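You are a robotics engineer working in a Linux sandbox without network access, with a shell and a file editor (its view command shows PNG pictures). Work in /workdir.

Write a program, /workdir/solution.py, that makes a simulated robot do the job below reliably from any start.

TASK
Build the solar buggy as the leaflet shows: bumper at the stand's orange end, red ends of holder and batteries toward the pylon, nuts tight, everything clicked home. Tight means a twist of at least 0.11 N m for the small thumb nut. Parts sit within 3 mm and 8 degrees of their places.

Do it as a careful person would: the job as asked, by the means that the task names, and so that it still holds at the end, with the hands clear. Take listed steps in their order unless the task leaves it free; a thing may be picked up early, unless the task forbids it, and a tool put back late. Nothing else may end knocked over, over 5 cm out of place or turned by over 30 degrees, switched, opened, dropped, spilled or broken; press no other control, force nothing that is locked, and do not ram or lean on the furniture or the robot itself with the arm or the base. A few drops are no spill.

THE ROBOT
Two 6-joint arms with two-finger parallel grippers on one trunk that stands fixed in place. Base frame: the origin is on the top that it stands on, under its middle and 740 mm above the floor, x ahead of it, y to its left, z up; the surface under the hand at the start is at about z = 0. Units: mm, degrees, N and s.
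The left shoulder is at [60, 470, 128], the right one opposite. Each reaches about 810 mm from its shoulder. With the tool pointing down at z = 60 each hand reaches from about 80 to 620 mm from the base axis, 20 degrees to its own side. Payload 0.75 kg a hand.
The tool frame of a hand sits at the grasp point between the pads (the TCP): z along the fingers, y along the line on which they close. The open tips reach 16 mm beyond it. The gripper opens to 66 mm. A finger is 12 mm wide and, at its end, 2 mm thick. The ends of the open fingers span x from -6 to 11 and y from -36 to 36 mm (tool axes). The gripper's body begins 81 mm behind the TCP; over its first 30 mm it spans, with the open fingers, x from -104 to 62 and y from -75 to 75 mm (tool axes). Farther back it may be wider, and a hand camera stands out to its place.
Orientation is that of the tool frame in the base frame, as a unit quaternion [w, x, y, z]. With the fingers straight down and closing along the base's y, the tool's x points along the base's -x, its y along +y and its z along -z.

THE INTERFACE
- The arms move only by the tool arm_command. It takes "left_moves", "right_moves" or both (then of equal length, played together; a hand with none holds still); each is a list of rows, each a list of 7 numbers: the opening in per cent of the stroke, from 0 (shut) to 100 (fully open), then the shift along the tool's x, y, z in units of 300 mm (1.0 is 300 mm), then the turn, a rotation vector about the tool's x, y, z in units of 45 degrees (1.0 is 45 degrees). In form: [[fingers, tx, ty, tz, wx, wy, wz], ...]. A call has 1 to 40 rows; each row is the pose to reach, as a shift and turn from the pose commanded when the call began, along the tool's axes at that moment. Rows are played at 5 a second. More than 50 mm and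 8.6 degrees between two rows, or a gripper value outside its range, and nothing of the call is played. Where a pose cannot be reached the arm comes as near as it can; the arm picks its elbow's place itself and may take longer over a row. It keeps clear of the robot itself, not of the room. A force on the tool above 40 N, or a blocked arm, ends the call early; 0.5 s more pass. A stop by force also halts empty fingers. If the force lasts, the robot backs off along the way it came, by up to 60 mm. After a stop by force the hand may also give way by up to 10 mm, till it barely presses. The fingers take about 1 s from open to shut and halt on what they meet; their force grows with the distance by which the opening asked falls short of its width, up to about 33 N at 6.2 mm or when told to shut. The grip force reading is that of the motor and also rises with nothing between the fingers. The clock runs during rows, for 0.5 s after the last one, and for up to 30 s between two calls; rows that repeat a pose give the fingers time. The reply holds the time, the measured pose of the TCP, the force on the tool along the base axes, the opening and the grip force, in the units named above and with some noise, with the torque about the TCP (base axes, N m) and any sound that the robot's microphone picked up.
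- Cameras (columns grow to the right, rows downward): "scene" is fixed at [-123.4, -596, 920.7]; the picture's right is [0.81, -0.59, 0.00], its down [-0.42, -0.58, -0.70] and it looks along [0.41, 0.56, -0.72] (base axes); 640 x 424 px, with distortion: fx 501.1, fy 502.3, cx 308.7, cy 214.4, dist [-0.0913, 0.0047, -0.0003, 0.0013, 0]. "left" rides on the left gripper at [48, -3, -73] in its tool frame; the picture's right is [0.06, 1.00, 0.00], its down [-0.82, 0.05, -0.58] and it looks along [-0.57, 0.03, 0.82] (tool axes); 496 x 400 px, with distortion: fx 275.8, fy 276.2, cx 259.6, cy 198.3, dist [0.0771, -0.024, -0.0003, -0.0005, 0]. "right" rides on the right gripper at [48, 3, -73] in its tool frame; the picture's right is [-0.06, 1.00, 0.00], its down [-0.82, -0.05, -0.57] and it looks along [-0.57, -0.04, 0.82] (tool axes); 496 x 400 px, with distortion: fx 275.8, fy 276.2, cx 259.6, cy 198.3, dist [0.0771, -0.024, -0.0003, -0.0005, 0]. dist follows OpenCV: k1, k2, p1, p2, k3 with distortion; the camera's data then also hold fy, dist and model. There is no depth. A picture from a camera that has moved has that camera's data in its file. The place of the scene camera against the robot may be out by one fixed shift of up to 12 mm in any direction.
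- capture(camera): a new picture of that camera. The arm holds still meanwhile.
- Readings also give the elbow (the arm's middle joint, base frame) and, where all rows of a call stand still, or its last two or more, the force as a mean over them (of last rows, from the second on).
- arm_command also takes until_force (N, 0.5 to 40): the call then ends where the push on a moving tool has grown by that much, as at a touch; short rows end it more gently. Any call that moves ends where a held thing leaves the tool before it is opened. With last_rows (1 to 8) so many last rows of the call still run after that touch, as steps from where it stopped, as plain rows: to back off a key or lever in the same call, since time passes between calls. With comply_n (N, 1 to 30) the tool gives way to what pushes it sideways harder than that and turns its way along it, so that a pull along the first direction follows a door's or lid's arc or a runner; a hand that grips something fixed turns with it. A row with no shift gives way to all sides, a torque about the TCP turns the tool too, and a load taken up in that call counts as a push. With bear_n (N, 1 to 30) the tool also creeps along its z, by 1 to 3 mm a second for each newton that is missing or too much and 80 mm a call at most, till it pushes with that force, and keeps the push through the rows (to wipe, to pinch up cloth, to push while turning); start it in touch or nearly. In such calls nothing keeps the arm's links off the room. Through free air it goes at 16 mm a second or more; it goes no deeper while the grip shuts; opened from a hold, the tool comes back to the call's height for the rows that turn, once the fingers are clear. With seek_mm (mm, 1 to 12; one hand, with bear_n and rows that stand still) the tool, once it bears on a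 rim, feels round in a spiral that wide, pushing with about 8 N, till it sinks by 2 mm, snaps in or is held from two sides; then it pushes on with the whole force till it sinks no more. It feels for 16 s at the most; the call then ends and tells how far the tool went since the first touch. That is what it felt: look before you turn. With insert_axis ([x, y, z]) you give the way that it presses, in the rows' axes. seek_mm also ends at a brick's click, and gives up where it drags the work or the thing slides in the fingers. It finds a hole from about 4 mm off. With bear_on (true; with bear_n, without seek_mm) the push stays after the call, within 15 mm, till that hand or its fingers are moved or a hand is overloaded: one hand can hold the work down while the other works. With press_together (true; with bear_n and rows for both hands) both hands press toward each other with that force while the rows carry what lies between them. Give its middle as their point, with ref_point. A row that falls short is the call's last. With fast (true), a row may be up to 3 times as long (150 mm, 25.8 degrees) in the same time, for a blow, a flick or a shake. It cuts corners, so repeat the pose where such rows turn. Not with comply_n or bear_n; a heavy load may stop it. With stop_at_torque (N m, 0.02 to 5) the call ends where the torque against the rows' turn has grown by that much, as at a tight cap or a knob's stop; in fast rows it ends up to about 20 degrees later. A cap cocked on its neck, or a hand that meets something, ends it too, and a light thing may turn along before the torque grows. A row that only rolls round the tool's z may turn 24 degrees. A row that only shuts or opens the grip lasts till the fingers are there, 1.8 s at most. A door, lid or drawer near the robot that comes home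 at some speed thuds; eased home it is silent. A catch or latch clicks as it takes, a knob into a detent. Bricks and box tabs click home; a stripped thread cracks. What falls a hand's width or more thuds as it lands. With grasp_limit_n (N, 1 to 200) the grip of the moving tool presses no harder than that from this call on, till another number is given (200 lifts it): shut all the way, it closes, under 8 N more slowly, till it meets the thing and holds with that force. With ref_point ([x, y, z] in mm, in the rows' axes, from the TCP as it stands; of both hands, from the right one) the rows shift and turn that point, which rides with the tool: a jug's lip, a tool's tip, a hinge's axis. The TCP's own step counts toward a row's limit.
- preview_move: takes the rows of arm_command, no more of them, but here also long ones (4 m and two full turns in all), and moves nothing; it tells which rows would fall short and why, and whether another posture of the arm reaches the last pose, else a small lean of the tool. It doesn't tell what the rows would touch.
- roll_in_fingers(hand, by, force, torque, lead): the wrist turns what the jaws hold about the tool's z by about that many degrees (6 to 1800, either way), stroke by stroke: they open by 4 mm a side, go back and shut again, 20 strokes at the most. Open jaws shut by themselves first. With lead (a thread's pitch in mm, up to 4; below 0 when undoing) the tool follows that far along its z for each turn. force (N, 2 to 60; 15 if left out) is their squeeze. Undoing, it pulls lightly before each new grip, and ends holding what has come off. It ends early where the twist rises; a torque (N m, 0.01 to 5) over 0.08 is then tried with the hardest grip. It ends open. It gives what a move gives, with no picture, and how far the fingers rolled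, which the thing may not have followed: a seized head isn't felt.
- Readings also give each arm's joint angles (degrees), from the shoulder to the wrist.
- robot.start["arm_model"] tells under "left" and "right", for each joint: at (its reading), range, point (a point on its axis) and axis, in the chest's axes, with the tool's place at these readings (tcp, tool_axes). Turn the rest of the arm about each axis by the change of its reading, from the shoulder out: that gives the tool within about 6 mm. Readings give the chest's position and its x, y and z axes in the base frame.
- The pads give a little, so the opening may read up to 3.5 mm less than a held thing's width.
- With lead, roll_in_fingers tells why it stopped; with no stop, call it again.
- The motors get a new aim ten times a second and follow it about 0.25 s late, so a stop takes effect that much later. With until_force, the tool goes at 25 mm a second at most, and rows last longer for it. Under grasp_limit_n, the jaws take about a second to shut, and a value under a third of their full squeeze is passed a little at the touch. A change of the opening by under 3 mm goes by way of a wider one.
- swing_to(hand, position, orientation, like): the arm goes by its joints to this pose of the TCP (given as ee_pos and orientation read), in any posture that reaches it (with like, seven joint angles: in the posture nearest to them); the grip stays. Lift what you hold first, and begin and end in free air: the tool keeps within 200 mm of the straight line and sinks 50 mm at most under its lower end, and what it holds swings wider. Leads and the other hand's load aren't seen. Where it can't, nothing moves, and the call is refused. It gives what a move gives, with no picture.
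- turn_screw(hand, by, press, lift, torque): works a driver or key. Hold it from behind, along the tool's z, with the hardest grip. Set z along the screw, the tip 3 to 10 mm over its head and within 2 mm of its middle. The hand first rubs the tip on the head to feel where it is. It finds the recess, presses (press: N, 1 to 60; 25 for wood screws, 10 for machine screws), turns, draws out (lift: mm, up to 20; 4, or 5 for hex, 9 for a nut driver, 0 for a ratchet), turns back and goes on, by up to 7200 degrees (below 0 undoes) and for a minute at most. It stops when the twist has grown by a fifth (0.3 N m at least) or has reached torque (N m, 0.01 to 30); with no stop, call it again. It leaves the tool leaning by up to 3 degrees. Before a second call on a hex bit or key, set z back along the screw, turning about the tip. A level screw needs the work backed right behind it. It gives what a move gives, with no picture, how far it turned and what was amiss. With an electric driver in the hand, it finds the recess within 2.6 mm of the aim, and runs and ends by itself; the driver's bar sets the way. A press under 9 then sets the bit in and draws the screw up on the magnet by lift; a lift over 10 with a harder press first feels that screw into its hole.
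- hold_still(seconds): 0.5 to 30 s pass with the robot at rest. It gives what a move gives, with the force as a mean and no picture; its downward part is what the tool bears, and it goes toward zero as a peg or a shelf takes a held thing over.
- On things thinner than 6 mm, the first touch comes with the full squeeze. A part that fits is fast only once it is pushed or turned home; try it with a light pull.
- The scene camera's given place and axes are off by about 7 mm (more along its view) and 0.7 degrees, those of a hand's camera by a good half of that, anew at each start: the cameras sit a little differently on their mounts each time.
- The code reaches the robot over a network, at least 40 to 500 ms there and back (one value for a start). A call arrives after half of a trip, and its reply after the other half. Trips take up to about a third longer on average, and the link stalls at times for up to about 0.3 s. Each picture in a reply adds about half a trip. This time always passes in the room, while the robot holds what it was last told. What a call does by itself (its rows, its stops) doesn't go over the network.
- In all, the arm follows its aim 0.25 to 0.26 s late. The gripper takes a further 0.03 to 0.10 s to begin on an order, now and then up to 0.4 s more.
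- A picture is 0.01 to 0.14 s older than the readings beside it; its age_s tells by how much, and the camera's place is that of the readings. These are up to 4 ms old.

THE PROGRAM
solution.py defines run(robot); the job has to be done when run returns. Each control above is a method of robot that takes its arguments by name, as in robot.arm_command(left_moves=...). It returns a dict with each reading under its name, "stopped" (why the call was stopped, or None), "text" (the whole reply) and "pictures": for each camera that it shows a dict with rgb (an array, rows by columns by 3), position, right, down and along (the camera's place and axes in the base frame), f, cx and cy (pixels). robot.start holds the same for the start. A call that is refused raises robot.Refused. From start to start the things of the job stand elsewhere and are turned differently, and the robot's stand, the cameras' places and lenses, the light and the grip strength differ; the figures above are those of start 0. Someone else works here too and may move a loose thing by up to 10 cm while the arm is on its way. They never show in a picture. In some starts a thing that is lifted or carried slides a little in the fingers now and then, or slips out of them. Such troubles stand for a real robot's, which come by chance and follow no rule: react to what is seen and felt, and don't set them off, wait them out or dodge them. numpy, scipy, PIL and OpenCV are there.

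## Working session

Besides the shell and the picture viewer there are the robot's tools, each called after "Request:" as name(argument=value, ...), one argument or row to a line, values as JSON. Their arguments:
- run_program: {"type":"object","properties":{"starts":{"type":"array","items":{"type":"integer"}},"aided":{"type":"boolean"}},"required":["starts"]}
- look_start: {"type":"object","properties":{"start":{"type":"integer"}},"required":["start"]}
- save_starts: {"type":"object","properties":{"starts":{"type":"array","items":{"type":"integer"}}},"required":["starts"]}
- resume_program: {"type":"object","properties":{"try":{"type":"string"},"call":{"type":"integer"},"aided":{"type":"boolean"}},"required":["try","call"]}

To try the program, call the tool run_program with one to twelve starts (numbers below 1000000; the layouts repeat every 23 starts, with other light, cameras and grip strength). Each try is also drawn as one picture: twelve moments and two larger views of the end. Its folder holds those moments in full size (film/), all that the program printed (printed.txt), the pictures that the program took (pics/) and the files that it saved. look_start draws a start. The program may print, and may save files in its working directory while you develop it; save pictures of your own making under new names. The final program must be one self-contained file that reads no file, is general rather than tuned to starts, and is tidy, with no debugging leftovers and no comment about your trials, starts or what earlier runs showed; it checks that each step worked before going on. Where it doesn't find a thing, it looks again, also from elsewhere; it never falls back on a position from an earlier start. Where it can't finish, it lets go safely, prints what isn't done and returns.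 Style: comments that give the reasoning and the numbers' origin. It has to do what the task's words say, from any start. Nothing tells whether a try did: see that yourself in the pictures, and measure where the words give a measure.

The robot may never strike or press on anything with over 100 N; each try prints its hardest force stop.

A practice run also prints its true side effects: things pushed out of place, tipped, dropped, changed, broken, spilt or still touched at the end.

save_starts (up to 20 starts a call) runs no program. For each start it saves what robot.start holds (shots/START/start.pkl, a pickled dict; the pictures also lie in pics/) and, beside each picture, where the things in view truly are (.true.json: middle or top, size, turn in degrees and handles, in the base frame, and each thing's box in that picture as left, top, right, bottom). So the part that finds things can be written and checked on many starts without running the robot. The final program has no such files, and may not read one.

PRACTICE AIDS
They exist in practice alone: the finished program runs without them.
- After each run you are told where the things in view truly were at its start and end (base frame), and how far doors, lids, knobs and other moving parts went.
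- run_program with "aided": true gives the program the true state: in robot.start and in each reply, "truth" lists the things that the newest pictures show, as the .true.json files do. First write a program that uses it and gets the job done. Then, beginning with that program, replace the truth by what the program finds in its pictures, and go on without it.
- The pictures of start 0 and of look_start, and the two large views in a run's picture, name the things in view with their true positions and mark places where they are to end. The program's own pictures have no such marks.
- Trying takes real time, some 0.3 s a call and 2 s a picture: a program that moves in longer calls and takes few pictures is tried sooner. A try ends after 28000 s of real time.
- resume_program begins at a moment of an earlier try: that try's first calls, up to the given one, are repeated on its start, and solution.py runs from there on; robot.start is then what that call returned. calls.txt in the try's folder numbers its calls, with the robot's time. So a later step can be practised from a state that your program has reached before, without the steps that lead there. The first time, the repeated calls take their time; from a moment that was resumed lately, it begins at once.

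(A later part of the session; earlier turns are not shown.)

```bash
cd /workdir; cat src/i_build.py
```

```text
# ------------------------------------------------------------------ building

BARE_STAND = Kind("stand", moved(STAND.pieces, shift(z=-STAND_TOP)), "wood orange", 360, raised=STAND_TOP)
PADS = shift(PAD_X, 0, 12)  # where the fingers touch a part
PITCH = 0.8  # of the posts' M5 thread
# Offsets at which the propeller's hole is offered to the shaft: the middle twice, then a spiral out to 1.8 mm.
TRIES = [np.zeros(3)] * 2 + [0.5 * math.sqrt(k) * spin("z", 137.5 * k)[:3, 0] for k in range(1, 14)]
TWIST = 0.16  # N m: the 0.11 asked for, with room for the error of the torque reading
CATCHES = {CHASSIS: (KEEPER, BUMPER, SWITCH, HOLDER, PYLON), HOLDER: (BATTERY,), PYLON: (CLIP,)}  # what clicks onto what
STROKE_END = 140.0  # the wrist rolls from minus this to plus this, well within its range


def press(arm, forces, out):
    """Pushes ever harder until a catch clicks. A level push would tip the buggy, so it is aimed down toward the bumper."""
    for force in forces:
        if "snap" not in arm.sounds:
            arm.push(-force * unit(out + 0.3 * UP))
            note("press", force, arm.force, arm.sounds)  # dev


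class Load:
    """A part in the fingers: its pose in the tool frame, and that pose's covariance."""

    def __init__(self, arm, grasp, t):
        self.arm, self.grasp, self.kind, self.pose = arm, grasp, grasp.kind, t
        self.outline = surface_points(*zip(self.kind.solid.low, self.kind.solid.high), 15)
        self.covariance = self.spread([0.8, 0.5, 0.8], [0.7, 1.5, 0.7])
        self.mask = self.edges = None

    def points(self):
        return apply(self.pose, self.outline)

    def thing(self, shot):
        return Thing(self.kind, shot.tool() @ self.pose)

    def spread(self, mm, degrees):
        """Covariance from standard deviations at the pads, along the tool's axes."""
        pinched = carry_twist(inverse(PADS) @ self.pose)
        return pinched @ spread(mm, degrees) @ pinched.T

    def is_held(self):
        return self.grasp.width - 5 < self.arm.gap < self.grasp.width + 3

    def check(self):
        if not self.is_held():
            raise Trouble("the %s has left the fingers" % self.kind.name)

    def has_slid(self, view):
        """The camera rides on the hand, so a part that sits firm keeps its edges on the same rows."""
        self.check()
        edges = view.level_edges()
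        match = {rows: np.corrcoef(self.edges, np.roll(edges, -rows, 0)[self.mask])[0, 1] for rows in range(-12, 13)}
        return match[0] < max(0.2, 0.5 * max(match.values()))

    def measure(self, shot, others, plain=False):
        """Sees how the part sits in the fingers. plain: only the table is behind it, so all its edges can be trusted."""
        self.check()
        if self.mask is not None and not self.has_slid(shot.view):
            return note("steady", shot=shot, held=self.pose)  # dev
            return
        to_camera, scene = inverse(self.arm.mount), shot.scene(others)
        # A part slides mostly along the fingers, or swings between the pads. The fewer its edges, the more likely a chance fit.
        tries = [(0, self.covariance, 3, 0.05)] * (self.mask is None)
        tries += [(0, self.covariance + self.spread([1.2, 0.3, 3], [0.7, 3, 0.7]), 14, 0.025)]
        tries += [(swing, self.spread([3, 0.5, 3], [1.5, 8, 1.5]), 14, 0) for swing in (0, -14, 14, -28, 28)]
        fits = []
        for swing, covariance, reach, favour in tries:
            if favour or plain and abs(swing) < 20 or max(entry[1].quality for entry in fits) < 0.5:
                guess = to_camera @ PADS @ spin("y", swing) @ inverse(PADS) @ self.pose
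                found = fit(shot.view, self.kind.solid, guess, covariance, reach, scene)
                most_runs = max([found.runs] + [entry[1].runs for entry in fits[:1]])
                fits.append((found.quality * min(1, 2 * found.runs / (most_runs + 1)) + favour * (1 + 40 / (found.runs + 5)), found, covariance))
        _, found, covariance = max(fits, key=lambda entry: entry[0])
        seen = self.arm.mount @ found.pose
        change = twist_between(PADS, seen @ inverse(self.pose) @ PADS)  # dev
        note("in hand" if self.mask is None else "SLID", np.array([f[1].quality for f in fits]), found.runs, change[:3], change[3:] / DEG, shot=shot, held=seen)  # dev
        self.pose, self.covariance = seen, np.linalg.inv(np.linalg.inv(covariance) + found.information / 2)
        self.mask = shot.covered([self.thing(shot)]) & (cv2.erode(shot.view.free, np.ones((9, 1))) > 0)
        self.edges = shot.view.level_edges()[self.mask]


class Builder(Table):
    def __init__(self, robot):
        super().__init__(robot)
        self.built, self.load, self.last_seen = [], None, None

    def frame(self):
        return self.buggy.pose if self.buggy else self.stand.pose @ shift(z=STAND_TOP)

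    def planner(self, step, *without, pressing=False):
        return Planner(self.arms, step, self.frame(), self.room(*without), pressing)

    def plan(self, step):
        """The next move, and the thing that it is made with: a part for this step, or one that is in its way."""
        def best(things, moves):
            move = cheapest_move(moves)
            return move and (things[moves.index(move)], move)
        parts = [thing for thing in self.loose if thing.kind is step.kind]
        found = best(parts, [self.planner(step, thing).onward(thing.pose) for thing in parts])
        places = [apply(self.frame() @ step.seat, step.kind.solid.middle), parts[0].centre()]
        for other in sorted(self.loose, key=lambda thing: np.linalg.norm(places - thing.centre(), axis=1).min())[:5]:
            if not found and other not in parts and self.planner(step, parts[0], other).onward(parts[0].pose):
                own_step = next(later for later in STEPS if later.kind is other.kind)
                found = best([other], [self.planner(own_step, other).stopover(other.pose, other.kind.rests[0])])
        found = found or best(parts, [self.planner(step, thing).drag(thing.pose) for thing in parts])
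        if not found and not parts[0].rest:  # fresh pictures may show it to lie otherwise
            self.take_up(parts[0])
            raise Trouble("the %s can't be gripped as it seems to lie" % step.kind.name)
        if not found:
            raise Lost("there is no way to bring the %s to its place" % step.kind.name)
        note("plan", found[0].kind.name, found[1].start.arm.name, getattr(found[1].goal, "tilt", found[1].goal), found[1].cost, found[0].pose[:2, 3], found[1].end.part[:2, 3], found[1].start.opening, found[1].end.opening, np.degrees(np.arccos(-np.array([(s.part @ s.grasp.pose)[2, 2] for s in found[1][1:3]]))).round(), found[1].start.grasp.pose[:3, 3])  # dev
        return found

    def take_up(self, thing):
        """From here on the part counts as missing until it is built in or laid down."""
        self.loose.remove(thing)
        self.last_seen = thing.centre()

    def confirm(self, shot, thing):
        """Checks a part that is about to be touched; gives its pose as this arm sees it."""
        found = shot.sight(thing, self.things(), 2, 3)
        seen = shot.camera() @ found.pose
        note("hover", found.quality, found.likeness, found.runs, (seen - thing.pose)[:3, 3], shot=shot, thing=thing.pose)  # dev
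        # In the hand's shadow a part may show poorly; one that has just been seen from four sides is believed sooner.
        if found.quality < (0.53 if thing.rest and not thing.was_sought else 0.42):
            raise Trouble("the %s isn't where it was" % thing.kind.name)
        thing.pose = laid_down(thing, seen).pose
        return pose(seen[:3, 3], thing.pose[:3, :3])

    def reach_for(self, thing, start):
        """Brings the hand to just before a part. Gives the part's pose as this arm sees it."""
        arm, hold = start.arm, start.grasp.pose
        self.use(arm)
        arm.opening = start.opening
        self.travel(arm, start.part @ hold @ shift(z=-HOVER))
        self.take_up(thing)
        arm.line(self.confirm(self.look(arm), thing) @ hold @ shift(z=-22), 10)
        part = self.confirm(self.look(arm), thing)
        arm.settle(part @ hold @ shift(z=-16), (part @ hold)[:3, 2], within=0.6)
        return part

    def drag(self, thing, start, end):
        """Slides a part along the table under the fingertips. It may turn on the way, so it is looked for afterward."""
        arm, way = start.arm, pose(end.part[:3, 3] - start.part[:3, 3])
        touch = shift(z=-1) @ self.reach_for(thing, start) @ start.grasp.pose
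        arm.opening = start.grasp.width
        arm.line(touch, 3, touching=True)
        bend = arm.bend(-5 * UP)
        arm.play([q + bend for q in [arm.q] * 3 + arm.straight(arm.q, way @ touch, 5)], touching=True)
        note("dragged", arm.tool()[:3, 3] - (way @ touch)[:3, 3], arm.force)  # dev
        self.last_seen = apply(way, thing.centre())
        self.let_go(arm.opening)

    def pick(self, thing, start):
        arm, grasp = start.arm, start.grasp
        part = self.reach_for(thing, start)
        target = part @ grasp.pose
        arm.line(target, 4)
        # Only 2 mm of the propeller's hub rise above its blades, and 3.5 of a panel above the table: the tips rest on these.
        if thing.kind is PROPELLER and thing.pose[2, 2] > 0 or thing.centre()[2] < 3:
            arm.line(target @ shift(z=2), 2, touching=True)
        note("at grasp", twist_between(target, arm.tool())[:3])  # dev
        arm.grip(0, grasp_limit_n=200)
        held = inverse(arm.tool()) @ part
        note("shut", arm.gap, grasp.width, twist_between(target, arm.tool())[:3])  # dev
        self.load = Load(arm, grasp, shift(y=-apply(held, grasp.pinch.frame[:3, 3])[1]) @ held)
        if not self.load.is_held():
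            raise Trouble("the fingers missed the %s" % thing.kind.name)
        arm.line(pose((CARRY_HEIGHT + 5) * (UP if thing.rest else self.way_free())) @ arm.tool(), 10)
        self.load.measure(self.look(arm, grasp.width), self.things(), plain=True)

    def way_free(self):
        """The direction in which a held part comes free of what it fell on. Straight up, it might hook under something."""
        arm, room = self.load.arm, self.room()
        skin = apply(self.load.pose, sprites(self.load.kind)[1].reshape(-1, 3)[::23])
        points = apply(arm.tool(), np.vstack([skin, hand_points(round(arm.gap))[:, :3]]))
        ways = [UP] + [unit(UP + 1.5 * spin("z", yaw)[:3, 0]) for yaw in range(0, 360, 45)]
        return max(ways, key=lambda way: 2 * way[2] + np.mean([room.distances(points + mm * way, 3.0).min() for mm in range(6, 31, 4)]))

    def bring(self, t):
        """Carries the held part to a pose."""
        load = self.load
        own = next(step for step in STEPS if step.kind is load.kind)
        catches = [((load.pose @ inverse(own.seat) @ step.seat)[:3, 3], thing.pose[:3, 3])
                   for step in STEPS if step.kind in CATCHES.get(load.kind, ()) for thing in self.loose if thing.kind is step.kind]
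        self.carry(load.arm, t @ inverse(load.pose), load.points(), catches)

    def put_down(self, end, rest):
        load, arm = self.load, self.load.arm
        self.bring(shift(z=CARRY_HEIGHT + 2) @ end.part)
        load.measure(self.look(arm, load.grasp.width), self.things(), plain=True)
        target = end.part @ inverse(load.pose)
        arm.line(shift(z=5) @ target, 8)
        arm.line(shift(z=-1) @ target, 2, touching=True)
        note("put down", twist_between(target, arm.tool())[:3])  # dev
        thing = laid_down(Thing(load.kind, end.part, rest), arm.tool() @ load.pose)
        self.last_seen = thing.centre()
        if rest.stable:
            self.loose.append(thing)
        self.let_go(end.opening)

    def let_go(self, opening):
        arm, self.load = self.busy, None
        arm.relax()
        was = arm.tool()
        arm.grip(opening)
        note("opened", twist_between(was, arm.tool())[:3], arm.gap)  # dev
        arm.line(backed_off(was), 10)

    def frame_in(self, shot, *extra, before=None):
        """The chassis's pose as this arm sees it, or, before it is on the stand, the place for it.

        before: what this arm saw a moment ago, in case it is now hidden."""
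        base = self.buggy or Thing(BARE_STAND, self.frame())
        others = [*extra] + self.things(None if self.buggy else self.stand)
        found = shot.sight(base, others, 1.5, 0.7)
        if found.quality < 0.5:
            found = max(found, shot.sight(base, others, 4, 2), key=lambda f: f.quality)
        frame = shot.camera() @ found.pose
        change = twist_between(base.pose, frame)  # dev
        note("base", found.quality, found.runs, change[:3], change[3:] / DEG, shot=shot, frame=frame)  # dev
        if before is not None and (found.runs < 60 or found.quality < 0.42):
            return before
        if found.quality < 0.42:
            raise Trouble("the %s can't be made out" % base.kind.name)
        return frame

    def step_aside(self):
        """Moves a wide part 50 mm to the side, where it doesn't hide what it goes onto."""
        arm, across = self.load.arm, -50 * np.sign(self.frame()[0, 1]) * self.frame()[:3, 1]
        for up, side in itertools.product((0, 25, 50), (1, -1)):
            goal = arm.solve(pose(side * across + up * UP) @ arm.tool(), arm.q)
            if arm.margin(goal) > 0 and self.shortfall(arm, [goal], self.load.points(), 8) <= 0:
                return arm.glide(goal)

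    def line_up(self, step, seat, out):
        """Brings the part to just before its seat's mouth, on pictures of both the part and what it goes onto.

        Gives the tool's pose for a seated part, or None if it slid."""
        load, arm = self.load, self.load.arm
        above, is_wide = arm.q, step.kind in (CHASSIS, PANEL)
        if is_wide:
            self.step_aside()
        shot = self.look(arm, load.grasp.width)
        load.measure(shot, self.things())
        frame = self.frame_in(shot, load.thing(shot))
        if is_wide:
            arm.glide(above)
        for _ in range(3):
            arm.settle(pose((step.lead_in + 4) * out) @ frame @ seat @ inverse(load.pose), -out)
            shot = self.look(arm, load.grasp.width)
            if load.has_slid(shot.view):
                return note("slid near the seat", shot=shot, held=load.pose)  # dev
                return None
            if step.kind is not CHASSIS:
                frame = self.frame_in(shot, load.thing(shot), before=frame)
            target = frame @ seat @ inverse(load.pose)
            off = arm.tool()[:3, 3] - target[:3, 3]
            note("off", off, twist_between(target, arm.tool())[3:] / DEG, shot=shot, held=load.pose)  # dev
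            if np.linalg.norm(np.cross(off, out)) < 0.7 and np.linalg.norm(twist_between(target, arm.tool())[3:]) < 2 * DEG:
                break
        return target

    def insert(self, step, target, out):
        """Pushes the held part toward its seat, and gives how far from it the hand has stopped (0 at a click)."""
        arm = self.load.arm
        arm.sounds = ""

        def short():
            return 0.0 if "snap" in arm.sounds else (arm.tool()[:3, 3] - target[:3, 3]) @ out
        arm.line(pose(max(step.lead_in - 6, -1.0) * out) @ target, 2, touching=True)
        note("in", arm.tool()[:3, 3] - target[:3, 3], arm.force, arm.gap, arm.sounds)  # dev
        if not step.has_entered(short()):
            if np.linalg.norm(np.cross(arm.tool()[:3, 3] - target[:3, 3], out)) > 1.8:  # it has skidded on the rim
                arm.settle(pose((short() + 3) * out) @ target, -out)
            arm.seek(14, -out, 3)
            note("sought", arm.tool()[:3, 3] - target[:3, 3], arm.force, arm.gap, arm.sounds)  # dev
        if step.has_entered(short()) and short() > step.depth + 1:
            arm.line(pose((step.depth - 1 - short()) * out) @ arm.tool(), 3, touching=True)
            note("moved", arm.tool()[:3, 3] - target[:3, 3], arm.force, arm.sounds)  # dev
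        if step.has_entered(short()) and step.clicks:
            press(arm, step.forces[:1], out)
            note("pressed", arm.tool()[:3, 3] - target[:3, 3], arm.force, arm.gap, arm.sounds)  # dev
        return short()

    def push_on_shaft(self, step, target, out):
        """Like insert, for the propeller. Its hole catches the shaft only within 0.8 mm, and the level hand strays by as much.

        Feeling round under load would lever the pylon out, so it is offered again and again with a light touch."""
        arm = self.load.arm
        arm.sounds = ""
        for offset in TRIES:
            aim = pose(target[:3, :3] @ offset) @ target
            arm.settle(pose((step.lead_in + 2.5) * out) @ aim, -out)
            self.load.check()
            arm.line(pose(out) @ aim, 2, touching=True)
            note("peck", offset[:2], arm.tool()[:3, 3] - target[:3, 3], arm.force @ out, arm.sounds)  # dev
            if (arm.tool()[:3, 3] - target[:3, 3]) @ out < 2.5:  # against the shaft's tip, the hand stays 3 to 5 mm short
                press(arm, step.forces, out)
            if "snap" in arm.sounds:
                return 0.0
            arm.line(pose((step.lead_in + 2.5) * out) @ aim, 3)
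        return np.inf

    def screw_down(self, seat, end):
        """Runs a nut down its thread stroke by stroke, and tightens it."""
        arm, hold, left = end.arm, end.grasp.pose, THREAD
        self.load = None
        arm.relax()
        for _ in range(16):
            arm.grip(end.opening)
            arm.line(shift(z=7) @ arm.tool())  # the hand sags as it rolls, and a fingertip could catch on the panel's edge
            arm.relax()
            arm.roll(-STROKE_END, 23)
            shot = self.look(arm)
            nut = shift(z=max(left, 0)) @ seat
            post = self.frame_in(shot, Thing(NUT, self.frame() @ nut))
            own = shot.sight(Thing(NUT, post @ nut), self.things(), 1.5, 1)  # dev
            note("nut", left, own.quality, (inverse(post @ seat) @ shot.camera() @ own.pose)[:3, 3], arm.tool()[:3, 3] - (post @ seat @ hold)[:3, 3], [(t["centre"], t["yaw"]) for t in SPY.truth if "nut" in t["name"] and t["centre"][2] > 50])  # dev
            post = NUT.nearest_twin(post @ seat, arm.tool() @ inverse(hold))
            arm.settle(shift(z=2) @ post @ hold, within=0.5)
            arm.relax()
            # With a light grip the fingers slip before a fast stroke can strain the thread.
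            arm.grip(0, grasp_limit_n=10)
            stopped = arm.roll(STROKE_END, 15, stop_at_torque=0.07)
            left -= PITCH * (arm.wrist() + STROKE_END) / 360
            note("stroke", stopped, arm.wrist(), arm.gap, arm.tool()[:3, 3] - (post @ hold)[:3, 3])  # dev
            if stopped and arm.wrist() < STROKE_END - 40:
                arm.grip(0, grasp_limit_n=200)
                before = arm.wrist()
                tight = arm.roll(min(before + 100, STROKE_END), 2.6, stop_at_torque=TWIST)
                note("tighten", tight, arm.wrist() - before, arm.force)  # dev
                if tight:
                    return
        raise Lost("a nut turns without getting tight")

    def seat(self, step, end):
        """Takes the held part into its seat's mouth and lets go. Tells whether it is home."""
        load, arm = self.load, self.load.arm
        seat, out = inverse(self.frame()) @ end.part, (self.frame() @ step.seat)[:3, 2]
        ready = drawn_out(end.part, out, step.lead_in + 25)
        insert = self.push_on_shaft if step.kind is PROPELLER else self.insert
        self.bring(ready)
        for _ in range(4):
            target = self.line_up(step, seat, out)
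            short = np.inf if target is None else insert(step, target, out)
            if step.has_entered(short):
                break
            arm.line(ready @ inverse(load.pose), 5)
        else:
            raise Trouble("the %s won't go into its place" % step.kind.name)
        if step.kind is NUT:
            self.screw_down(seat, end)
        # A part that has entered is never pulled back: its catch might hold and lift the whole buggy.
        self.let_go(end.opening)
        if step.kind is NUT or "snap" in arm.sounds or not step.clicks and short < 1.3:
            return self.add(step, seat, arm)
        self.loose.append(Thing(step.kind, pose(max(short, 0) * out) @ end.part, None))
        return False

    def in_mouth(self, step, thing):
        """The seat (in the chassis's frame) whose mouth the part stands in, or None."""
        seat = step.kind.nearest_twin(self.frame() @ step.seat, thing.pose)
        if step.kind is PROPELLER:
            seat = seat @ spin("z", heading(inverse(seat) @ thing.pose))
        out, off = (self.frame() @ step.seat)[:3, 2], thing.centre() - apply(seat, thing.solid.middle)
        if (np.linalg.norm(np.cross(off, out)) < 3.5 and -3 < off @ out < step.lead_in
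                and np.linalg.norm(twist_between(seat, thing.pose)[3:]) < 14 * DEG):
            return inverse(self.frame()) @ seat

    def finish(self, step, thing, seat):
        """Brings a part home that stands in its seat's mouth, with the fingertips. Tells whether it is home."""
        end, out = self.planner(step, thing, pressing=step.kind is not NUT).ending(), (self.frame() @ step.seat)[:3, 2]
        if not end:
            raise Trouble("there is no room to press the %s" % step.kind.name)
        arm, hold = end.arm, inverse(self.frame()) @ end.part @ end.grasp.pose
        self.use(arm)
        arm.opening = end.opening
        high = (thing.centre() - apply(self.frame() @ seat, thing.solid.middle)) @ out
        self.travel(arm, drawn_out(self.frame() @ hold, out, high + 35))
        self.take_up(thing)
        shot = self.look(arm)
        self.confirm(shot, thing)
        target, arm.sounds = self.frame_in(shot, thing) @ hold, ""
        if step.kind is NUT:
            arm.line(pose(THREAD * out) @ target, 6)
            self.screw_down(seat, end)
            self.let_go(end.opening)
            return self.add(step, seat, arm)
        arm.opening = end.grasp.width
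        arm.settle(pose((high + 6) * out) @ target, -out)
        arm.line(pose(-1.5 * out) @ target, 2, touching=True)
        press(arm, step.forces, out)
        note("tips", arm.tool()[:3, 3] - target[:3, 3], arm.force, arm.sounds)  # dev
        short = (arm.tool()[:3, 3] - target[:3, 3]) @ out
        arm.relax()
        arm.line(drawn_out(target, out, 40), 8)
        arm.grip(STROKE / 2)
        if "snap" in arm.sounds or short < 1.5:
            return self.add(step, seat, arm)
        self.loose.append(Thing(step.kind, pose(short * out) @ self.frame() @ seat, None))
        return False

    def add(self, step, seat, arm=None):
        """Takes a part for built in, and sees where the buggy has come to stand."""
        self.built.append((step, seat))
        pieces = [piece for done, t in self.built for piece in moved(done.kind.pieces, t)]
        self.buggy = Thing(Kind("buggy", pieces, "teal", 360, raised=STAND_TOP), self.frame())
        if arm:
            self.buggy.pose = laid_down(self.buggy, self.frame_in(self.look(arm), before=self.frame())).pose
        return True

    def recover(self):
        """After a trouble: backs off, and lays a part that is still held on the table."""
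        arm, load = self.busy, self.load
        if not arm:
            return
        if load:
            self.last_seen = apply(arm.tool() @ load.pose, load.kind.solid.middle)
        if load and not load.is_held():
            self.load, load = None, None
        back = shift(z=15) @ arm.tool() if load else backed_off(arm.tool(), 40)
        if arm.margin(arm.solve(back, arm.q)) > -3:
            arm.line(back, 10)
        if load:
            planner = self.planner(next(step for step in STEPS if step.kind is load.kind))
            held = Stance(arm, Grasp(load.kind, load.grasp.pinch, inverse(load.pose), 0))
            # Where the fingertips stand out below the part, it is let go a little above the table.
            rests = load.kind.rests[:1] + [Rest(shift(z=high), 0) for high in (4, 10)] + load.kind.rests[1:]
            move = next(filter(None, (planner.stopover(None, rest, held) for rest in rests)), None)
            if not move:
                raise Lost("there is no place to lay the %s down" % load.kind.name)
            self.put_down(move.end, move.goal)

    def missing(self):
        """The kinds of the parts still to be built in whose places aren't known."""
        needed = collections.Counter(step.kind for step in STEPS[len(self.built):])
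        return list((needed - collections.Counter(thing.kind for thing in self.loose)).elements())

    def advance(self, step, may_press):
        """One move toward a step's end. Tells whether it was a press on a part in its seat's mouth."""
        for kind in self.missing():
            self.search(kind, self.last_seen)
        for thing in self.loose:
            seat = self.in_mouth(step, thing) if thing.kind is step.kind and may_press else None
            if seat is not None:
                self.finish(step, thing, seat)
                return True
        thing, move = self.plan(step)
        if move.goal == "drag":
            self.drag(thing, move.start, move.end)
        else:
            self.pick(thing, move.start)
            self.seat(step, move.end) if move.goal == "seat" else self.put_down(move.end, move.goal)
        return False

    def perform(self, step):
        """Does one step of the leaflet, with fresh attempts where something goes wrong."""
        done, presses, troubled = len(self.built) + 1, 0, False
        for _ in range(25):
            try:
                if troubled:
                    self.recover()
                presses, troubled = presses + 1 if self.advance(step, presses < 2) else 0, False
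            except Trouble as trouble:
                print("%s; trying again" % trouble)
                note("TROUBLE", trouble, self.busy.tool()[:3, 3])  # dev
                troubled = True
            if len(self.built) == done:
                return
        raise Lost("the %s couldn't be fitted" % step.kind.name)

    def lower_and_let_go(self):
        """The last resort for a held part: straight down onto whatever is under it."""
        arm, ground = self.busy, widened(np.maximum(relief(self.things()), self.heights), 6)
        points = apply(arm.tool(), np.vstack([hand_points(round(arm.gap))[:, :3], self.load.points()]))
        arm.line(shift(z=min(0, 2 - (points[:, 2] - height_at(ground, points)).min())) @ arm.tool(), 8)
        self.let_go(self.load.grasp.width + 10)

    def withdraw(self):
        """Lays down what is still held, and takes the working hand back to its side."""
        for action in (self.recover, self.lower_and_let_go):
            with contextlib.suppress(Trouble, Lost):
                if self.load:
                    action()
        with contextlib.suppress(Trouble):
            self.use(None)
```

```bash
cd /workdir; cat src/g_plan.py
```

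```text
# ------------------------------------------------------------------ the job
# The leaflet's steps in their order. Seats are poses in the chassis's frame.

class Step:
    """lead_in: how far out of its seat a part is clear of what it goes onto. It goes in along its own -z."""

    def __init__(self, kind, seat, lead_in, clicks=True):
        self.kind, self.seat, self.lead_in, self.clicks = kind, seat, lead_in, clicks
        self.depth = THREAD if kind is NUT else 0.0
        # N: the catches take 6 to 14. On the propeller's level shaft, about 20 lever the pylon out of its pocket.
        self.forces = (11, 14, 17) if kind is PROPELLER else (14, 28) if clicks else (7,)

    def has_entered(self, short):
        """The soft arm gives 2.5 mm before a rim."""
        return short < self.lead_in - 2.5


THREAD = 4.5  # a nut drops onto its post until it is this far from home
PANEL_SEAT = DECK + 36
CRADLE = DECK + 60.3
STEPS = [
    Step(CHASSIS, np.eye(4), 6, False),
    *(Step(AXLE, shift(x, 0, 10.8 - WHEEL), 12.5, False) for x in (FRONT_AXLE, REAR_AXLE)),
    *(Step(KEEPER, shift(x, 0, BLOCK_TOP), 5.5) for x in (FRONT_AXLE, REAR_AXLE)),
    Step(BUMPER, shift(BUMPER_PEGS, 0, DECK), 9.3),
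    Step(SWITCH, shift(SWITCH_POCKET, 0, DECK), 5.4),
    Step(HOLDER, shift(BAY, 0, DECK), 7.8),
    *(Step(BATTERY, shift(BAY, y, DECK + 2.2), 15.5) for y in (15.2, -15.2)),
    *(Step(SPACER, shift(BAY + x, 0, DECK), POST_TOP - DECK, False) for x in (POST, -POST)),
    Step(PANEL, shift(BAY, 0, PANEL_SEAT), POST_TOP - PANEL_SEAT, False),
    *(Step(NUT, shift(BAY + x, 0, PANEL_SEAT + 3.5), POST_TOP - PANEL_SEAT - 3.5, False) for x in (POST, -POST)),
    Step(PYLON, shift(PYLON_POCKET, 0, DECK), 7.8),
    Step(MOTOR, shift(PYLON_POCKET, 0, CRADLE), 6.7, False),
    Step(CLIP, shift(PYLON_POCKET, 0, CRADLE), 7),
    Step(PROPELLER, shift(PYLON_POCKET - 17.5, 0, CRADLE + 7.5) @ spin("y", -90), 6.5),
]


class Pinch:
    """Two faces to hold a part by: their middle, the heading of the line between them, and their distance."""

    def __init__(self, middle, yaw, width, cost=0.0, frame=np.eye(4), reaches=(9, 6, 4, 2), leans=range(-180, 180, 10)):
        self.frame = frame @ pose(middle) @ spin("z", yaw - 90)
        self.width, self.cost, self.reaches, self.leans = width, cost, reaches, leans


def all_round(middle, width, cost=0.0, **options):
    return [Pinch(middle, yaw, width, cost, **options) for yaw in range(0, 180, 15)]


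PINCHES = {
    CHASSIS: [Pinch((BAY + x, 0, 5), 90, 58, abs(x) / 20, reaches=(4, 3, 2)) for x in (0, -20, 20)]
    + [Pinch((BAY, y, 7.5), 90, 2.6, 6, reaches=(3.5,)) for y in (27.7, -27.7)],
    AXLE: [Pinch((0, 0, WHEEL), 0, 12, 0, AXLE.rolled(a), reaches=(5, 4, 3)) for a in range(0, 180, 15)],
    KEEPER: [Pinch((0, 0, 5), yaw, width, cost, reaches=(4, 3, 2, 1)) for yaw, width, cost in ((0, 24, 0), (90, 56, 3))],
    BUMPER: [Pinch((x, 0, 9), 90, 56, abs(x) / 4) for x in (0, 2, -2)] + [Pinch((0, 0, 8), 0, 14)],
    SWITCH: [Pinch((0, 0, 11), yaw, width, reaches=(4, 2.5, 1)) for yaw, width in ((90, 22), (0, 12))],
    HOLDER: [Pinch((x, 0, 5.5), 90, 15, reaches=(3, 2)) for x in (17.5, -17.5)]
    + [Pinch((x, 0, 4.5), 90, 50, 3, reaches=(3, 2)) for x in (18, -18)]
    + [Pinch((0, y, 9), 0, 59, 3, reaches=(6, 4)) for y in (15, -15)],
    BATTERY: [Pinch((0, 0, 7), 90, 14, 0, BATTERY.rolled(a), reaches=(5, 4, 3)) for a in range(0, 180, 15)]
    + [Pinch((0, 0, 7), 0, 50, 3, reaches=(5, 4))],
    SPACER: all_round((0, 0, 27), 14),
    PANEL: [Pinch((x, 0, 1.7), 90, 56, abs(x) / 10, reaches=(5, 3, 0.7)) for x in (0, -15, 15)],
    NUT: all_round((0, 0, 8), 20.6, reaches=(4, 3)),
    PYLON: [Pinch((0, 0, 62), yaw, width, reaches=(16, 12, 9, 6)) for yaw, width in ((90, 28), (0, 31.6))]
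    + [Pinch((0, 0, z), yaw, width, 3, reaches=(6, 4)) for z in (20, 35) for yaw, width in ((90, 15.4), (0, 13.2))],
    MOTOR: [Pinch((0, 0, 7.5), 90, 19.8, reaches=(5, 4, 3))],
    CLIP: [Pinch((0, 0, 13), 90, 27), Pinch((0, 0, 14), 0, 11.8, 2)],
    # Only 1.5 mm of the hub rise above the blades, and a leaning fingertip would lose half of that.
    PROPELLER: [Pinch((0, 0, 10), HUB_ABOVE + yaw, 21, reaches=(1.6,), leans=(0,)) for yaw in (0, 90)]
    + [Pinch((0, 0, 1.5), HUB_BELOW + yaw, 21, reaches=(1.5,), leans=range(130, 231, 10)) for yaw in (0, 90)]
    + [Pinch((0, 0, 0), 90, 1, 3, spin("z", yaw) @ BLADE @ spin("x", 90), reaches=(7,)) for yaw in range(0, 360, 90)],
}


def fingertips(top, width=0, yaws=range(0, 180, 15), frame=np.eye(4)):
    """Ways to set the fingertips on a part's top. When they lean, a corner of their 10 mm comes first."""
    return [Pinch((0, 0, top), yaw, width, 0, frame, (-0.4 - 5 * math.tan(lean * DEG),), {lean, -lean})
            for yaw in yaws for lean in (0, 20, 30, 40)]


def presses(kind):
    """Where a part is pressed home or dragged, in each of its rests. The tips straddle the switch's rocker and the spacer's post."""
    found = {SWITCH: fingertips(14.9, 16, [90]), SPACER: fingertips(36, 9), NUT: fingertips(13.1)}.get(kind, [])
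    for rest in kind.rests[bool(found):]:
        frame = inverse(rest.pose)
        depth = kind.solid.cast(apply(frame, 100 * UP), -frame[None, :3, 2])[0][0]
        found += fingertips(100 - depth, frame=frame) if rest.stable and np.isfinite(depth) else []
    return found


# ------------------------------------------------------------------ planning

PAD_X = 3.6  # the middle of a fingertip along the tool's x
STOPOVER_COST = 8.0  # a second pick is about as risky as leaning the hand by 40 degrees
HOVER = 55.0  # from this far back the camera sees a part whole and the fingers are clear of it
ROBOT = Thing(Kind("robot", rod("z", (0, 0), (0, 45), 62, "grey") + rod("z", (0, 0), (45, 800), 30, "grey") + mirrored(
    rod("z", (60, 470), (0, 30), 125, "black") + rod("z", (60, 470), (30, 200), 70, "black"), "y"), "black", 360), np.eye(4))


# Rail, camera, the bracket opposite it (two boxes) and wrist, as ranges of the tool's x, y and z.
HAND_BLOCKS = (((-37, 37), (-76, 76), (-106, -80)), ((37, 63), (-14, 14), (-96, -68)), ((-116, -85), (-27, 27), (-125, -95)),
               ((-85, -30), (-27, 27), (-137, -106)), ((-30, 30), (-30, 30), (-240, -106)))


def surface_points(x, y, z, step):
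    grid = np.stack(np.meshgrid(*(np.linspace(a, b, 2 + int((b - a) / step)) for a, b in (x, y, z)), indexing="ij"), -1)
    inner = np.zeros(grid.shape[:3], bool)
    inner[1:-1, 1:-1, 1:-1] = True
    return grid[~inner]


@functools.lru_cache(None)
def hand_points(opening):
    """Points on the hand as rows of x, y, z and the extra room that each is given."""
    rows, table = [], np.array(FINGER[::-1], float)
    for z in [16, 13, 10, 7, 4, 0, -4, -8, -12, -16, -20, -26, -32, -39, -46, -54, -62, -70, -78]:
        x0, x1, thick = (np.interp(z, table[:, 0], table[:, k]) for k in (1, 2, 3))
        ring = surface_points((x0, x1), (opening / 2, opening / 2 + thick), (z, z), 3.5 if z > -21 else 7)
        rows += [np.c_[np.unique(ring, axis=0) * [1, side, 1], np.full(len(ring) // 2, np.interp(z, (-60, 0), (3, 0)))]
                 for side in (-1, 1)]
    for block in HAND_BLOCKS:
        points = surface_points(*block, 14)
        rows.append(np.c_[points, np.full(len(points), 5)])
    return np.concatenate(rows)


class Room:
    """Tells how near points come to the things and the clutter on the table."""

    def __init__(self, things, layers):
        self.things, self.layers, self._openings = things, layers, {}

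    @staticmethod
    def layered(heights):
        """For each 6 mm of height: how far it is to the nearest clutter that rises above it."""
        return np.array([(np.minimum(cv2.distanceTransform(np.uint8(heights <= z), cv2.DIST_L2, 5), 99) - 0.5) * GRID
                         for z in range(0, 102, 6)])

    def distances(self, points, enough):
        """Each point's distance from the nearest obstacle, up to enough."""
        cells = ((points - [GRID_X[0, 0] - GRID / 2, GRID_Y[0, 0] - GRID / 2, 0]) / [GRID, GRID, 6]).astype(int)
        i, j, k = np.clip(cells, 0, np.array(self.layers.shape)[[1, 2, 0]] - 1).T
        least = np.minimum(self.layers[k, i, j], enough)
        low, high, farthest = points.min(0), points.max(0), np.max(enough)
        for thing in self.things:
            centre = thing.centre()
            if np.linalg.norm(centre - np.clip(centre, low, high)) < thing.solid.radius + farthest:
                local = apply(inverse(thing.pose), points)
                near = np.maximum(local - thing.solid.high, thing.solid.low - local).max(1) < least
                if near.any():
                    least[near] = np.minimum(least[near], thing.solid.distance(local[near]))
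        return least

    def hand_clearance(self, tool, opening, enough):
        hand = hand_points(round(opening))
        points, extra = apply(tool, hand[:, :3]), hand[:, 3]
        if (points[:, 2] - extra).min() < 0.9:
            return -9.0
        return (self.distances(points, extra + enough) - extra).min()

    def widest_opening(self, tool, width):
        """The opening that leaves the fingers most room between the part and its neighbours, and that room."""
        key = width, (np.r_[tool[:3, 3] * 3, tool[:3, 1:3].ravel() * 100].round() + 0).tobytes()
        if key not in self._openings:
            best, clear = (-9.0, width), self.hand_clearance(tool, width, 4)
            for play in sorted({min(play, (STROKE - width) / 2) for play in (1.9, 2.8, 4, 6)}) if clear > 0 else ():
                clear = min(clear, self.hand_clearance(tool, width + 2 * play, 4))
                if clear < best[0]:
                    break
                best = min(clear, play - 0.5), width + 2 * play
            self._openings[key] = best[::-1]
        return self._openings[key]


class Grasp:
    """A pose of the tool in the part's frame."""

    def __init__(self, kind, pinch, t, cost):
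        self.kind, self.pinch, self.width, self.pose, self.cost = kind, pinch, pinch.width, t, cost

    def fits(self):
        """Whether the hand is clear of the part itself."""
        hand, solid = hand_points(round(self.width + 3)), self.kind.solid
        points = apply(self.pose, hand[:, :3])
        near = np.maximum(points - solid.high, solid.low - points).max(1) < 10
        return not near.any() or (solid.distance(points[near]) - hand[near, 3]).min() > 0.3


@functools.lru_cache(None)
def grasps(kind, pressing=False):
    """All ways to put the fingers on the part's pinches, or on the place to press it."""
    # A nut has to sit on the axis that the hand rolls about.
    x = 0 if kind is NUT and not pressing else -PAD_X
    return [Grasp(kind, pinch, pinch.frame @ spin("y", lean) @ DOWN @ spin("z", flip) @ shift(x, 0, reach - 16),
                  pinch.cost + 0.4 * (pinch.reaches[0] - reach))
            for pinch in (presses(kind) if pressing else PINCHES[kind])
            for lean in pinch.leans for flip in (0, 180) for reach in pinch.reaches]


def lean_cost(tools, out=UP, most=66):
    lean = np.degrees(np.arccos(np.clip(-tools[..., :3, 2] @ out, -1, 1)))
    return np.where(lean < most, (lean / 15) ** 2, np.inf)


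@functools.lru_cache(None)
def leans(kind, rest):
    """What each grasp's lean costs on a part that lies so; inf where the table or the part itself is in the way."""
    costs = lean_cost(rest.pose @ [grasp.pose for grasp in grasps(kind)])
    for k in np.flatnonzero(np.isfinite(costs)):
        grasp = grasps(kind)[k]
        hand = hand_points(round(grasp.width + 4))
        if (apply(rest.pose @ grasp.pose, hand[:, :3])[:, 2] - hand[:, 3]).min() < 0.9 or not grasp.fits:
            costs[k] = np.inf
    return costs


def awkwardness(arm, tools, widths, *lean_limits):
    """A cost for each tool pose from its lean and the joints' limits; inf where it's out of the question."""
    cost = lean_cost(tools, *lean_limits)
    tips = (tools[..., 2, 3] + 16 * tools[..., 2, 2] + PAD_X * tools[..., 2, 0] - 5 * np.abs(tools[..., 2, 0])
            - (widths / 2 + 4) * np.abs(tools[..., 2, 1]))
    cost[tips < 0.9] = np.inf
    chosen = np.isfinite(cost)
    margin = np.minimum(*(arm.margin(arm.roughly(tools[chosen] @ shift(z=-back))) for back in (0, HOVER)))
    cost[chosen] += np.where(margin > 0, 12 / (np.abs(margin) + 4), np.inf)
    return cost


# An arm with its hand round a part at a pose, the opening to use there, and a cost.
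Stance = collections.namedtuple("Stance", "arm grasp part opening cost", defaults=(None, None, 0))
# From one stance to another. goal: "seat", "drag" or the rest that the part is laid in.
Move = collections.namedtuple("Move", "cost start end goal")


def cheapest_move(moves):
    return min(filter(None, moves), key=lambda move: move.cost, default=None)


def drawn_out(t, direction, mm):
    """A pose moved by so many mm. A level way climbs, or the wrist would skim over what stands behind the hand."""
    return pose(mm * unit(direction + UP * (direction[2] < 0.3))) @ t


def backed_off(tool, mm=HOVER):
    return drawn_out(tool, -tool[:3, 2], mm)


def stance(arm, grasp, t, room, out=UP, way=45):
    """Checks a grasp on a part at t, which comes or goes by so many mm along out. None where it won't do."""
    tool = t @ grasp.pose
    cost, lifted = awkwardness(arm, tool[None], grasp.width, out)[0], drawn_out(tool, out, way)
    if np.isinf(cost) or arm.margin(arm.roughly(lifted)) < 0 or not grasp.fits:
        return None
    opening, clear = room.widest_opening(tool, grasp.width)
    if clear < 0.5 or any(room.hand_clearance(other, opening, 1) < 0.5 for other in (backed_off(tool), lifted)):
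        return None
    return Stance(arm, grasp, t, opening, cost + 6 / (clear + 0.5) - 1.3)


class Planner:
    """Chooses arm and grasp for a step, with a stop on the table where no one grasp serves both ends."""

    def __init__(self, arms, step, frame, room, pressing=False):
        self.arms, self.step, self.kind, self.frame, self.room = arms, step, step.kind, frame, room
        low, high = self.kind.solid.low, self.kind.solid.high
        self.outline = surface_points(*zip(low, high), 12)
        self.outline = self.outline[self.kind.solid.distance(self.outline) < 4]
        if pressing:
            rolls = [np.eye(4)]
        elif self.kind is PROPELLER:  # it may sit on its shaft at any angle
            rolls = [spin("z", a) for a in range(0, 90, 15)]
        else:
            rolls = [self.kind.rolled(a) for a in range(0, 360, 15)] if self.kind.axis else [np.eye(4)]
        self.seats = np.array([frame @ step.seat @ twin @ roll for twin in self.kind.twins for roll in rolls])
        self.out = (frame @ step.seat)[:3, 2]
        self.grasps = grasps(self.kind, pressing)
        self.poses, self.widths, self.costs = (np.array([getattr(grasp, name) for grasp in self.grasps])
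                                               for name in ("pose", "width", "cost"))
        self.seat_costs = self.bounds(self.seats[:, None], self.out, 3 if self.kind is NUT else 25 if pressing else 56)
        self._ends = {}
        loose = Room([thing for thing in room.things if thing.kind in PARTS], Room.layered(0 * GRID_X))
        way_in = np.vstack([apply(self.seats[0], self.outline) + high * self.out for high in np.arange(0, step.lead_in + 30, 8)])
        self.is_blocked = not pressing and loose.distances(way_in, 5.0).min() < 3

    def bounds(self, t, *lean_limits):
        """The least that each arm's grasps can cost on a part at t."""
        return np.array([awkwardness(arm, t @ self.poses, self.widths, *lean_limits) for arm in self.arms])

    def end(self, a, k):
        """The best stance for seating the part with arm a and grasp k."""
        if (a, k) not in self._ends:
            best = None
            for seat in np.argsort(self.seat_costs[a, :, k], kind="stable")[:24]:
                if self.seat_costs[a, seat, k] < (best.cost - 0.2 if best else np.inf):
                    option = stance(self.arms[a], self.grasps[k], self.seats[seat], self.room, self.out, self.step.lead_in + 25)
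                    best = option if option and (not best or option.cost < best.cost) else best
            self._ends[a, k] = best
        return self._ends[a, k]

    def cheapest(self, bounds, check, count=1, tries=300):
        """Checks arms and grasps in the order of their bounds; gives the best (cost, ...) that check returns."""
        found = []
        for index in np.argsort(bounds, axis=None, kind="stable"):
            a, k = np.unravel_index(index, bounds.shape)
            if not tries or bounds[a, k] >= (found[count - 1][0] - 0.3 if len(found) >= count else np.inf):
                break
            if self.grasps[k].fits:
                tries, result = tries - 1, check(a, k)
                found = sorted(found + [result], key=lambda entry: entry[0]) if result else found
        return found[:count]

    def ending(self):
        """The best stance at the seat, or None."""
        def check(a, k):
            return self.end(a, k) and (self.costs[k] + self.end(a, k).cost, self.end(a, k))
        return next((end for _, end in self.cheapest(self.costs + self.seat_costs.min(1), check)), None)

    def starts(self, t, further=0.0, count=1):
        """The best (cost, stance, grasp's number) to take a part at t, where each grasp costs something further on."""
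        further = self.costs + further

        def check(a, k):
            start = stance(self.arms[a], self.grasps[k], t, self.room)
            return start and (further[k] + start.cost, start, k)
        return self.cheapest(further + self.bounds(t), check, count)

    def direct(self, t):
        """The move from t right into the seat, or None."""
        def check(a, k):
            end = self.end(a, k)
            start = end and stance(self.arms[a], self.grasps[k], t, self.room)
            return start and Move(self.costs[k] + start.cost + 2 * end.cost, start, end, "seat")
        return next(iter(self.cheapest(self.costs + self.bounds(t) + 2 * self.seat_costs.min(1), check)), None)

    def righting(self, tilt):
        """What each grasp costs for setting down a part that is tilted so, well nearer to upright."""
        return np.min([leans(self.kind, rest) for rest in self.kind.rests if rest.tilt <= max(tilt - 40, 0)], 0)

    def has_room(self, t, mm):
        return self.room.distances(apply(t, self.outline), mm + 1.0).min() > mm

    def free_spots(self):
        """Places on the table with room for the part, and a cost that is lower where there is more."""
        spots = np.array([(x, y, 0) for x in range(110, 500, 20) for y in range(-360, 361, 20)], float)
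        room = np.min([self.room.distances(spots + [0, 0, z], 200.0) for z in (3, 14, 35)], 0)
        # The hands need the room round the stand.
        room = np.minimum(room, STAND.solid.distance(apply(inverse(self.frame), spots)) - 30)
        spare = room - np.linalg.norm((self.kind.solid.high - self.kind.solid.low)[:2]) / 2 * (0.4 if self.kind is CHASSIS else 1)
        return spots[spare > 10], 60 / np.minimum(spare[spare > 10], 50)

    def stopover(self, t, rest, held=None):
        """The move that leaves the part lying in rest, well placed to go on; or None.

        held: the stance of a hand that already has the part."""
        lying = leans(self.kind, rest)
        legs = [[(0, held, 0)] if held else [(cost, start, lying[k]) for cost, start, k in self.starts(t, lying, 10)]]
        if legs[0] and rest is self.kind.rests[0]:
            def last(a, k):
                end = self.end(a, k)
                return end and (self.costs[k] + 2 * end.cost + lying[k], end, lying[k])
            legs.append(self.cheapest(self.costs + 2 * self.seat_costs.min(1) + lying, last, 10))
        elif legs[0] and rest.stable:
            righting = self.costs + lying + self.righting(rest.tilt)
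            legs.append(self.cheapest(np.array([righting] * 2), lambda a, k: (righting[k], Stance(self.arms[a], self.grasps[k]), lying[k]), 20))
        if not all(legs):
            return None
        spots, crowding = self.free_spots()
        places = np.array([pose(spot) for spot in spots]).reshape(-1, 1, 4, 4) @ [spin("z", yaw) @ rest.pose for yaw in range(0, 360, 30)]
        costs = [np.array([cost - lean + awkwardness(leg.arm, places @ leg.grasp.pose, leg.grasp.width) for cost, leg, lean in options])
                 for options in legs]
        bounds = sum(cost.min(0) for cost in costs) + crowding[:, None]
        for index in np.argsort(bounds, axis=None, kind="stable")[:300]:
            i, j = np.unravel_index(index, bounds.shape)
            if np.isfinite(bounds[i, j]) and self.has_room(places[i, j], 7):
                chosen = [options[cost[:, i, j].argmin()][1] for options, cost in zip(legs, costs)]
                there = [stance(leg.arm, leg.grasp, places[i, j], self.room) for leg in chosen]
                if all(there):
                    return Move(bounds[i, j] + STOPOVER_COST, chosen[0], there[0], rest)
        return None

    def onward(self, t):
        """The best next move for a part at t, or None. One that lies upside down may take two goes to right."""
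        if self.is_blocked:
            return None
        moves, tilt = [self.direct(t)], angle_between(t[:3, 2], UP)
        if not moves[0] or moves[0].cost > 2 * STOPOVER_COST:
            moves.append(self.stopover(t, self.kind.rests[0]))
        for gain in (135, 45, -20):  # with no gain, it is only turned so that an arm can lean the right way
            if not any(moves) and tilt > 45:
                moves = [self.stopover(t, rest) for rest in self.kind.rests[1:] if 0 <= tilt - rest.tilt - gain < 90
                         and angle_between(rest.pose[2, :3], t[2, :3]) < 135 and (gain > 0 or rest.stable)]
        return cheapest_move(moves)

    def drag(self, t):
        """A move that slides the part along the table to where it can be gripped, or None."""
        tips, moves = Planner(self.arms, self.step, self.frame, self.room, pressing=True), []
        on_top = np.array([0 if (t @ grasp.pinch.frame)[2, 2] > 0.8 else np.inf for grasp in tips.grasps])
        touches = [entry[1] for entry in tips.starts(t, on_top, 8)]
        righting = self.righting(angle_between(t[:3, 2], UP))
        for yaw, length in itertools.product(range(0, 360, 30), (50, 90)) if touches else ():
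            way = [pose(spin("z", yaw)[:3, 0] * length * share) @ t for share in (0.25, 0.5, 0.75, 1)]
            if all(self.has_room(place, 1) for place in way):
                grips = self.starts(way[-1], righting)
                for start in touches if grips else ():
                    stances = [stance(start.arm, start.grasp, place, self.room) for place in way]
                    if all(stances):
                        moves.append(Move(grips[0][0] + start.cost + stances[-1].cost + length / 40, start, stances[-1], "drag"))
                        break
        return cheapest_move(moves)
```

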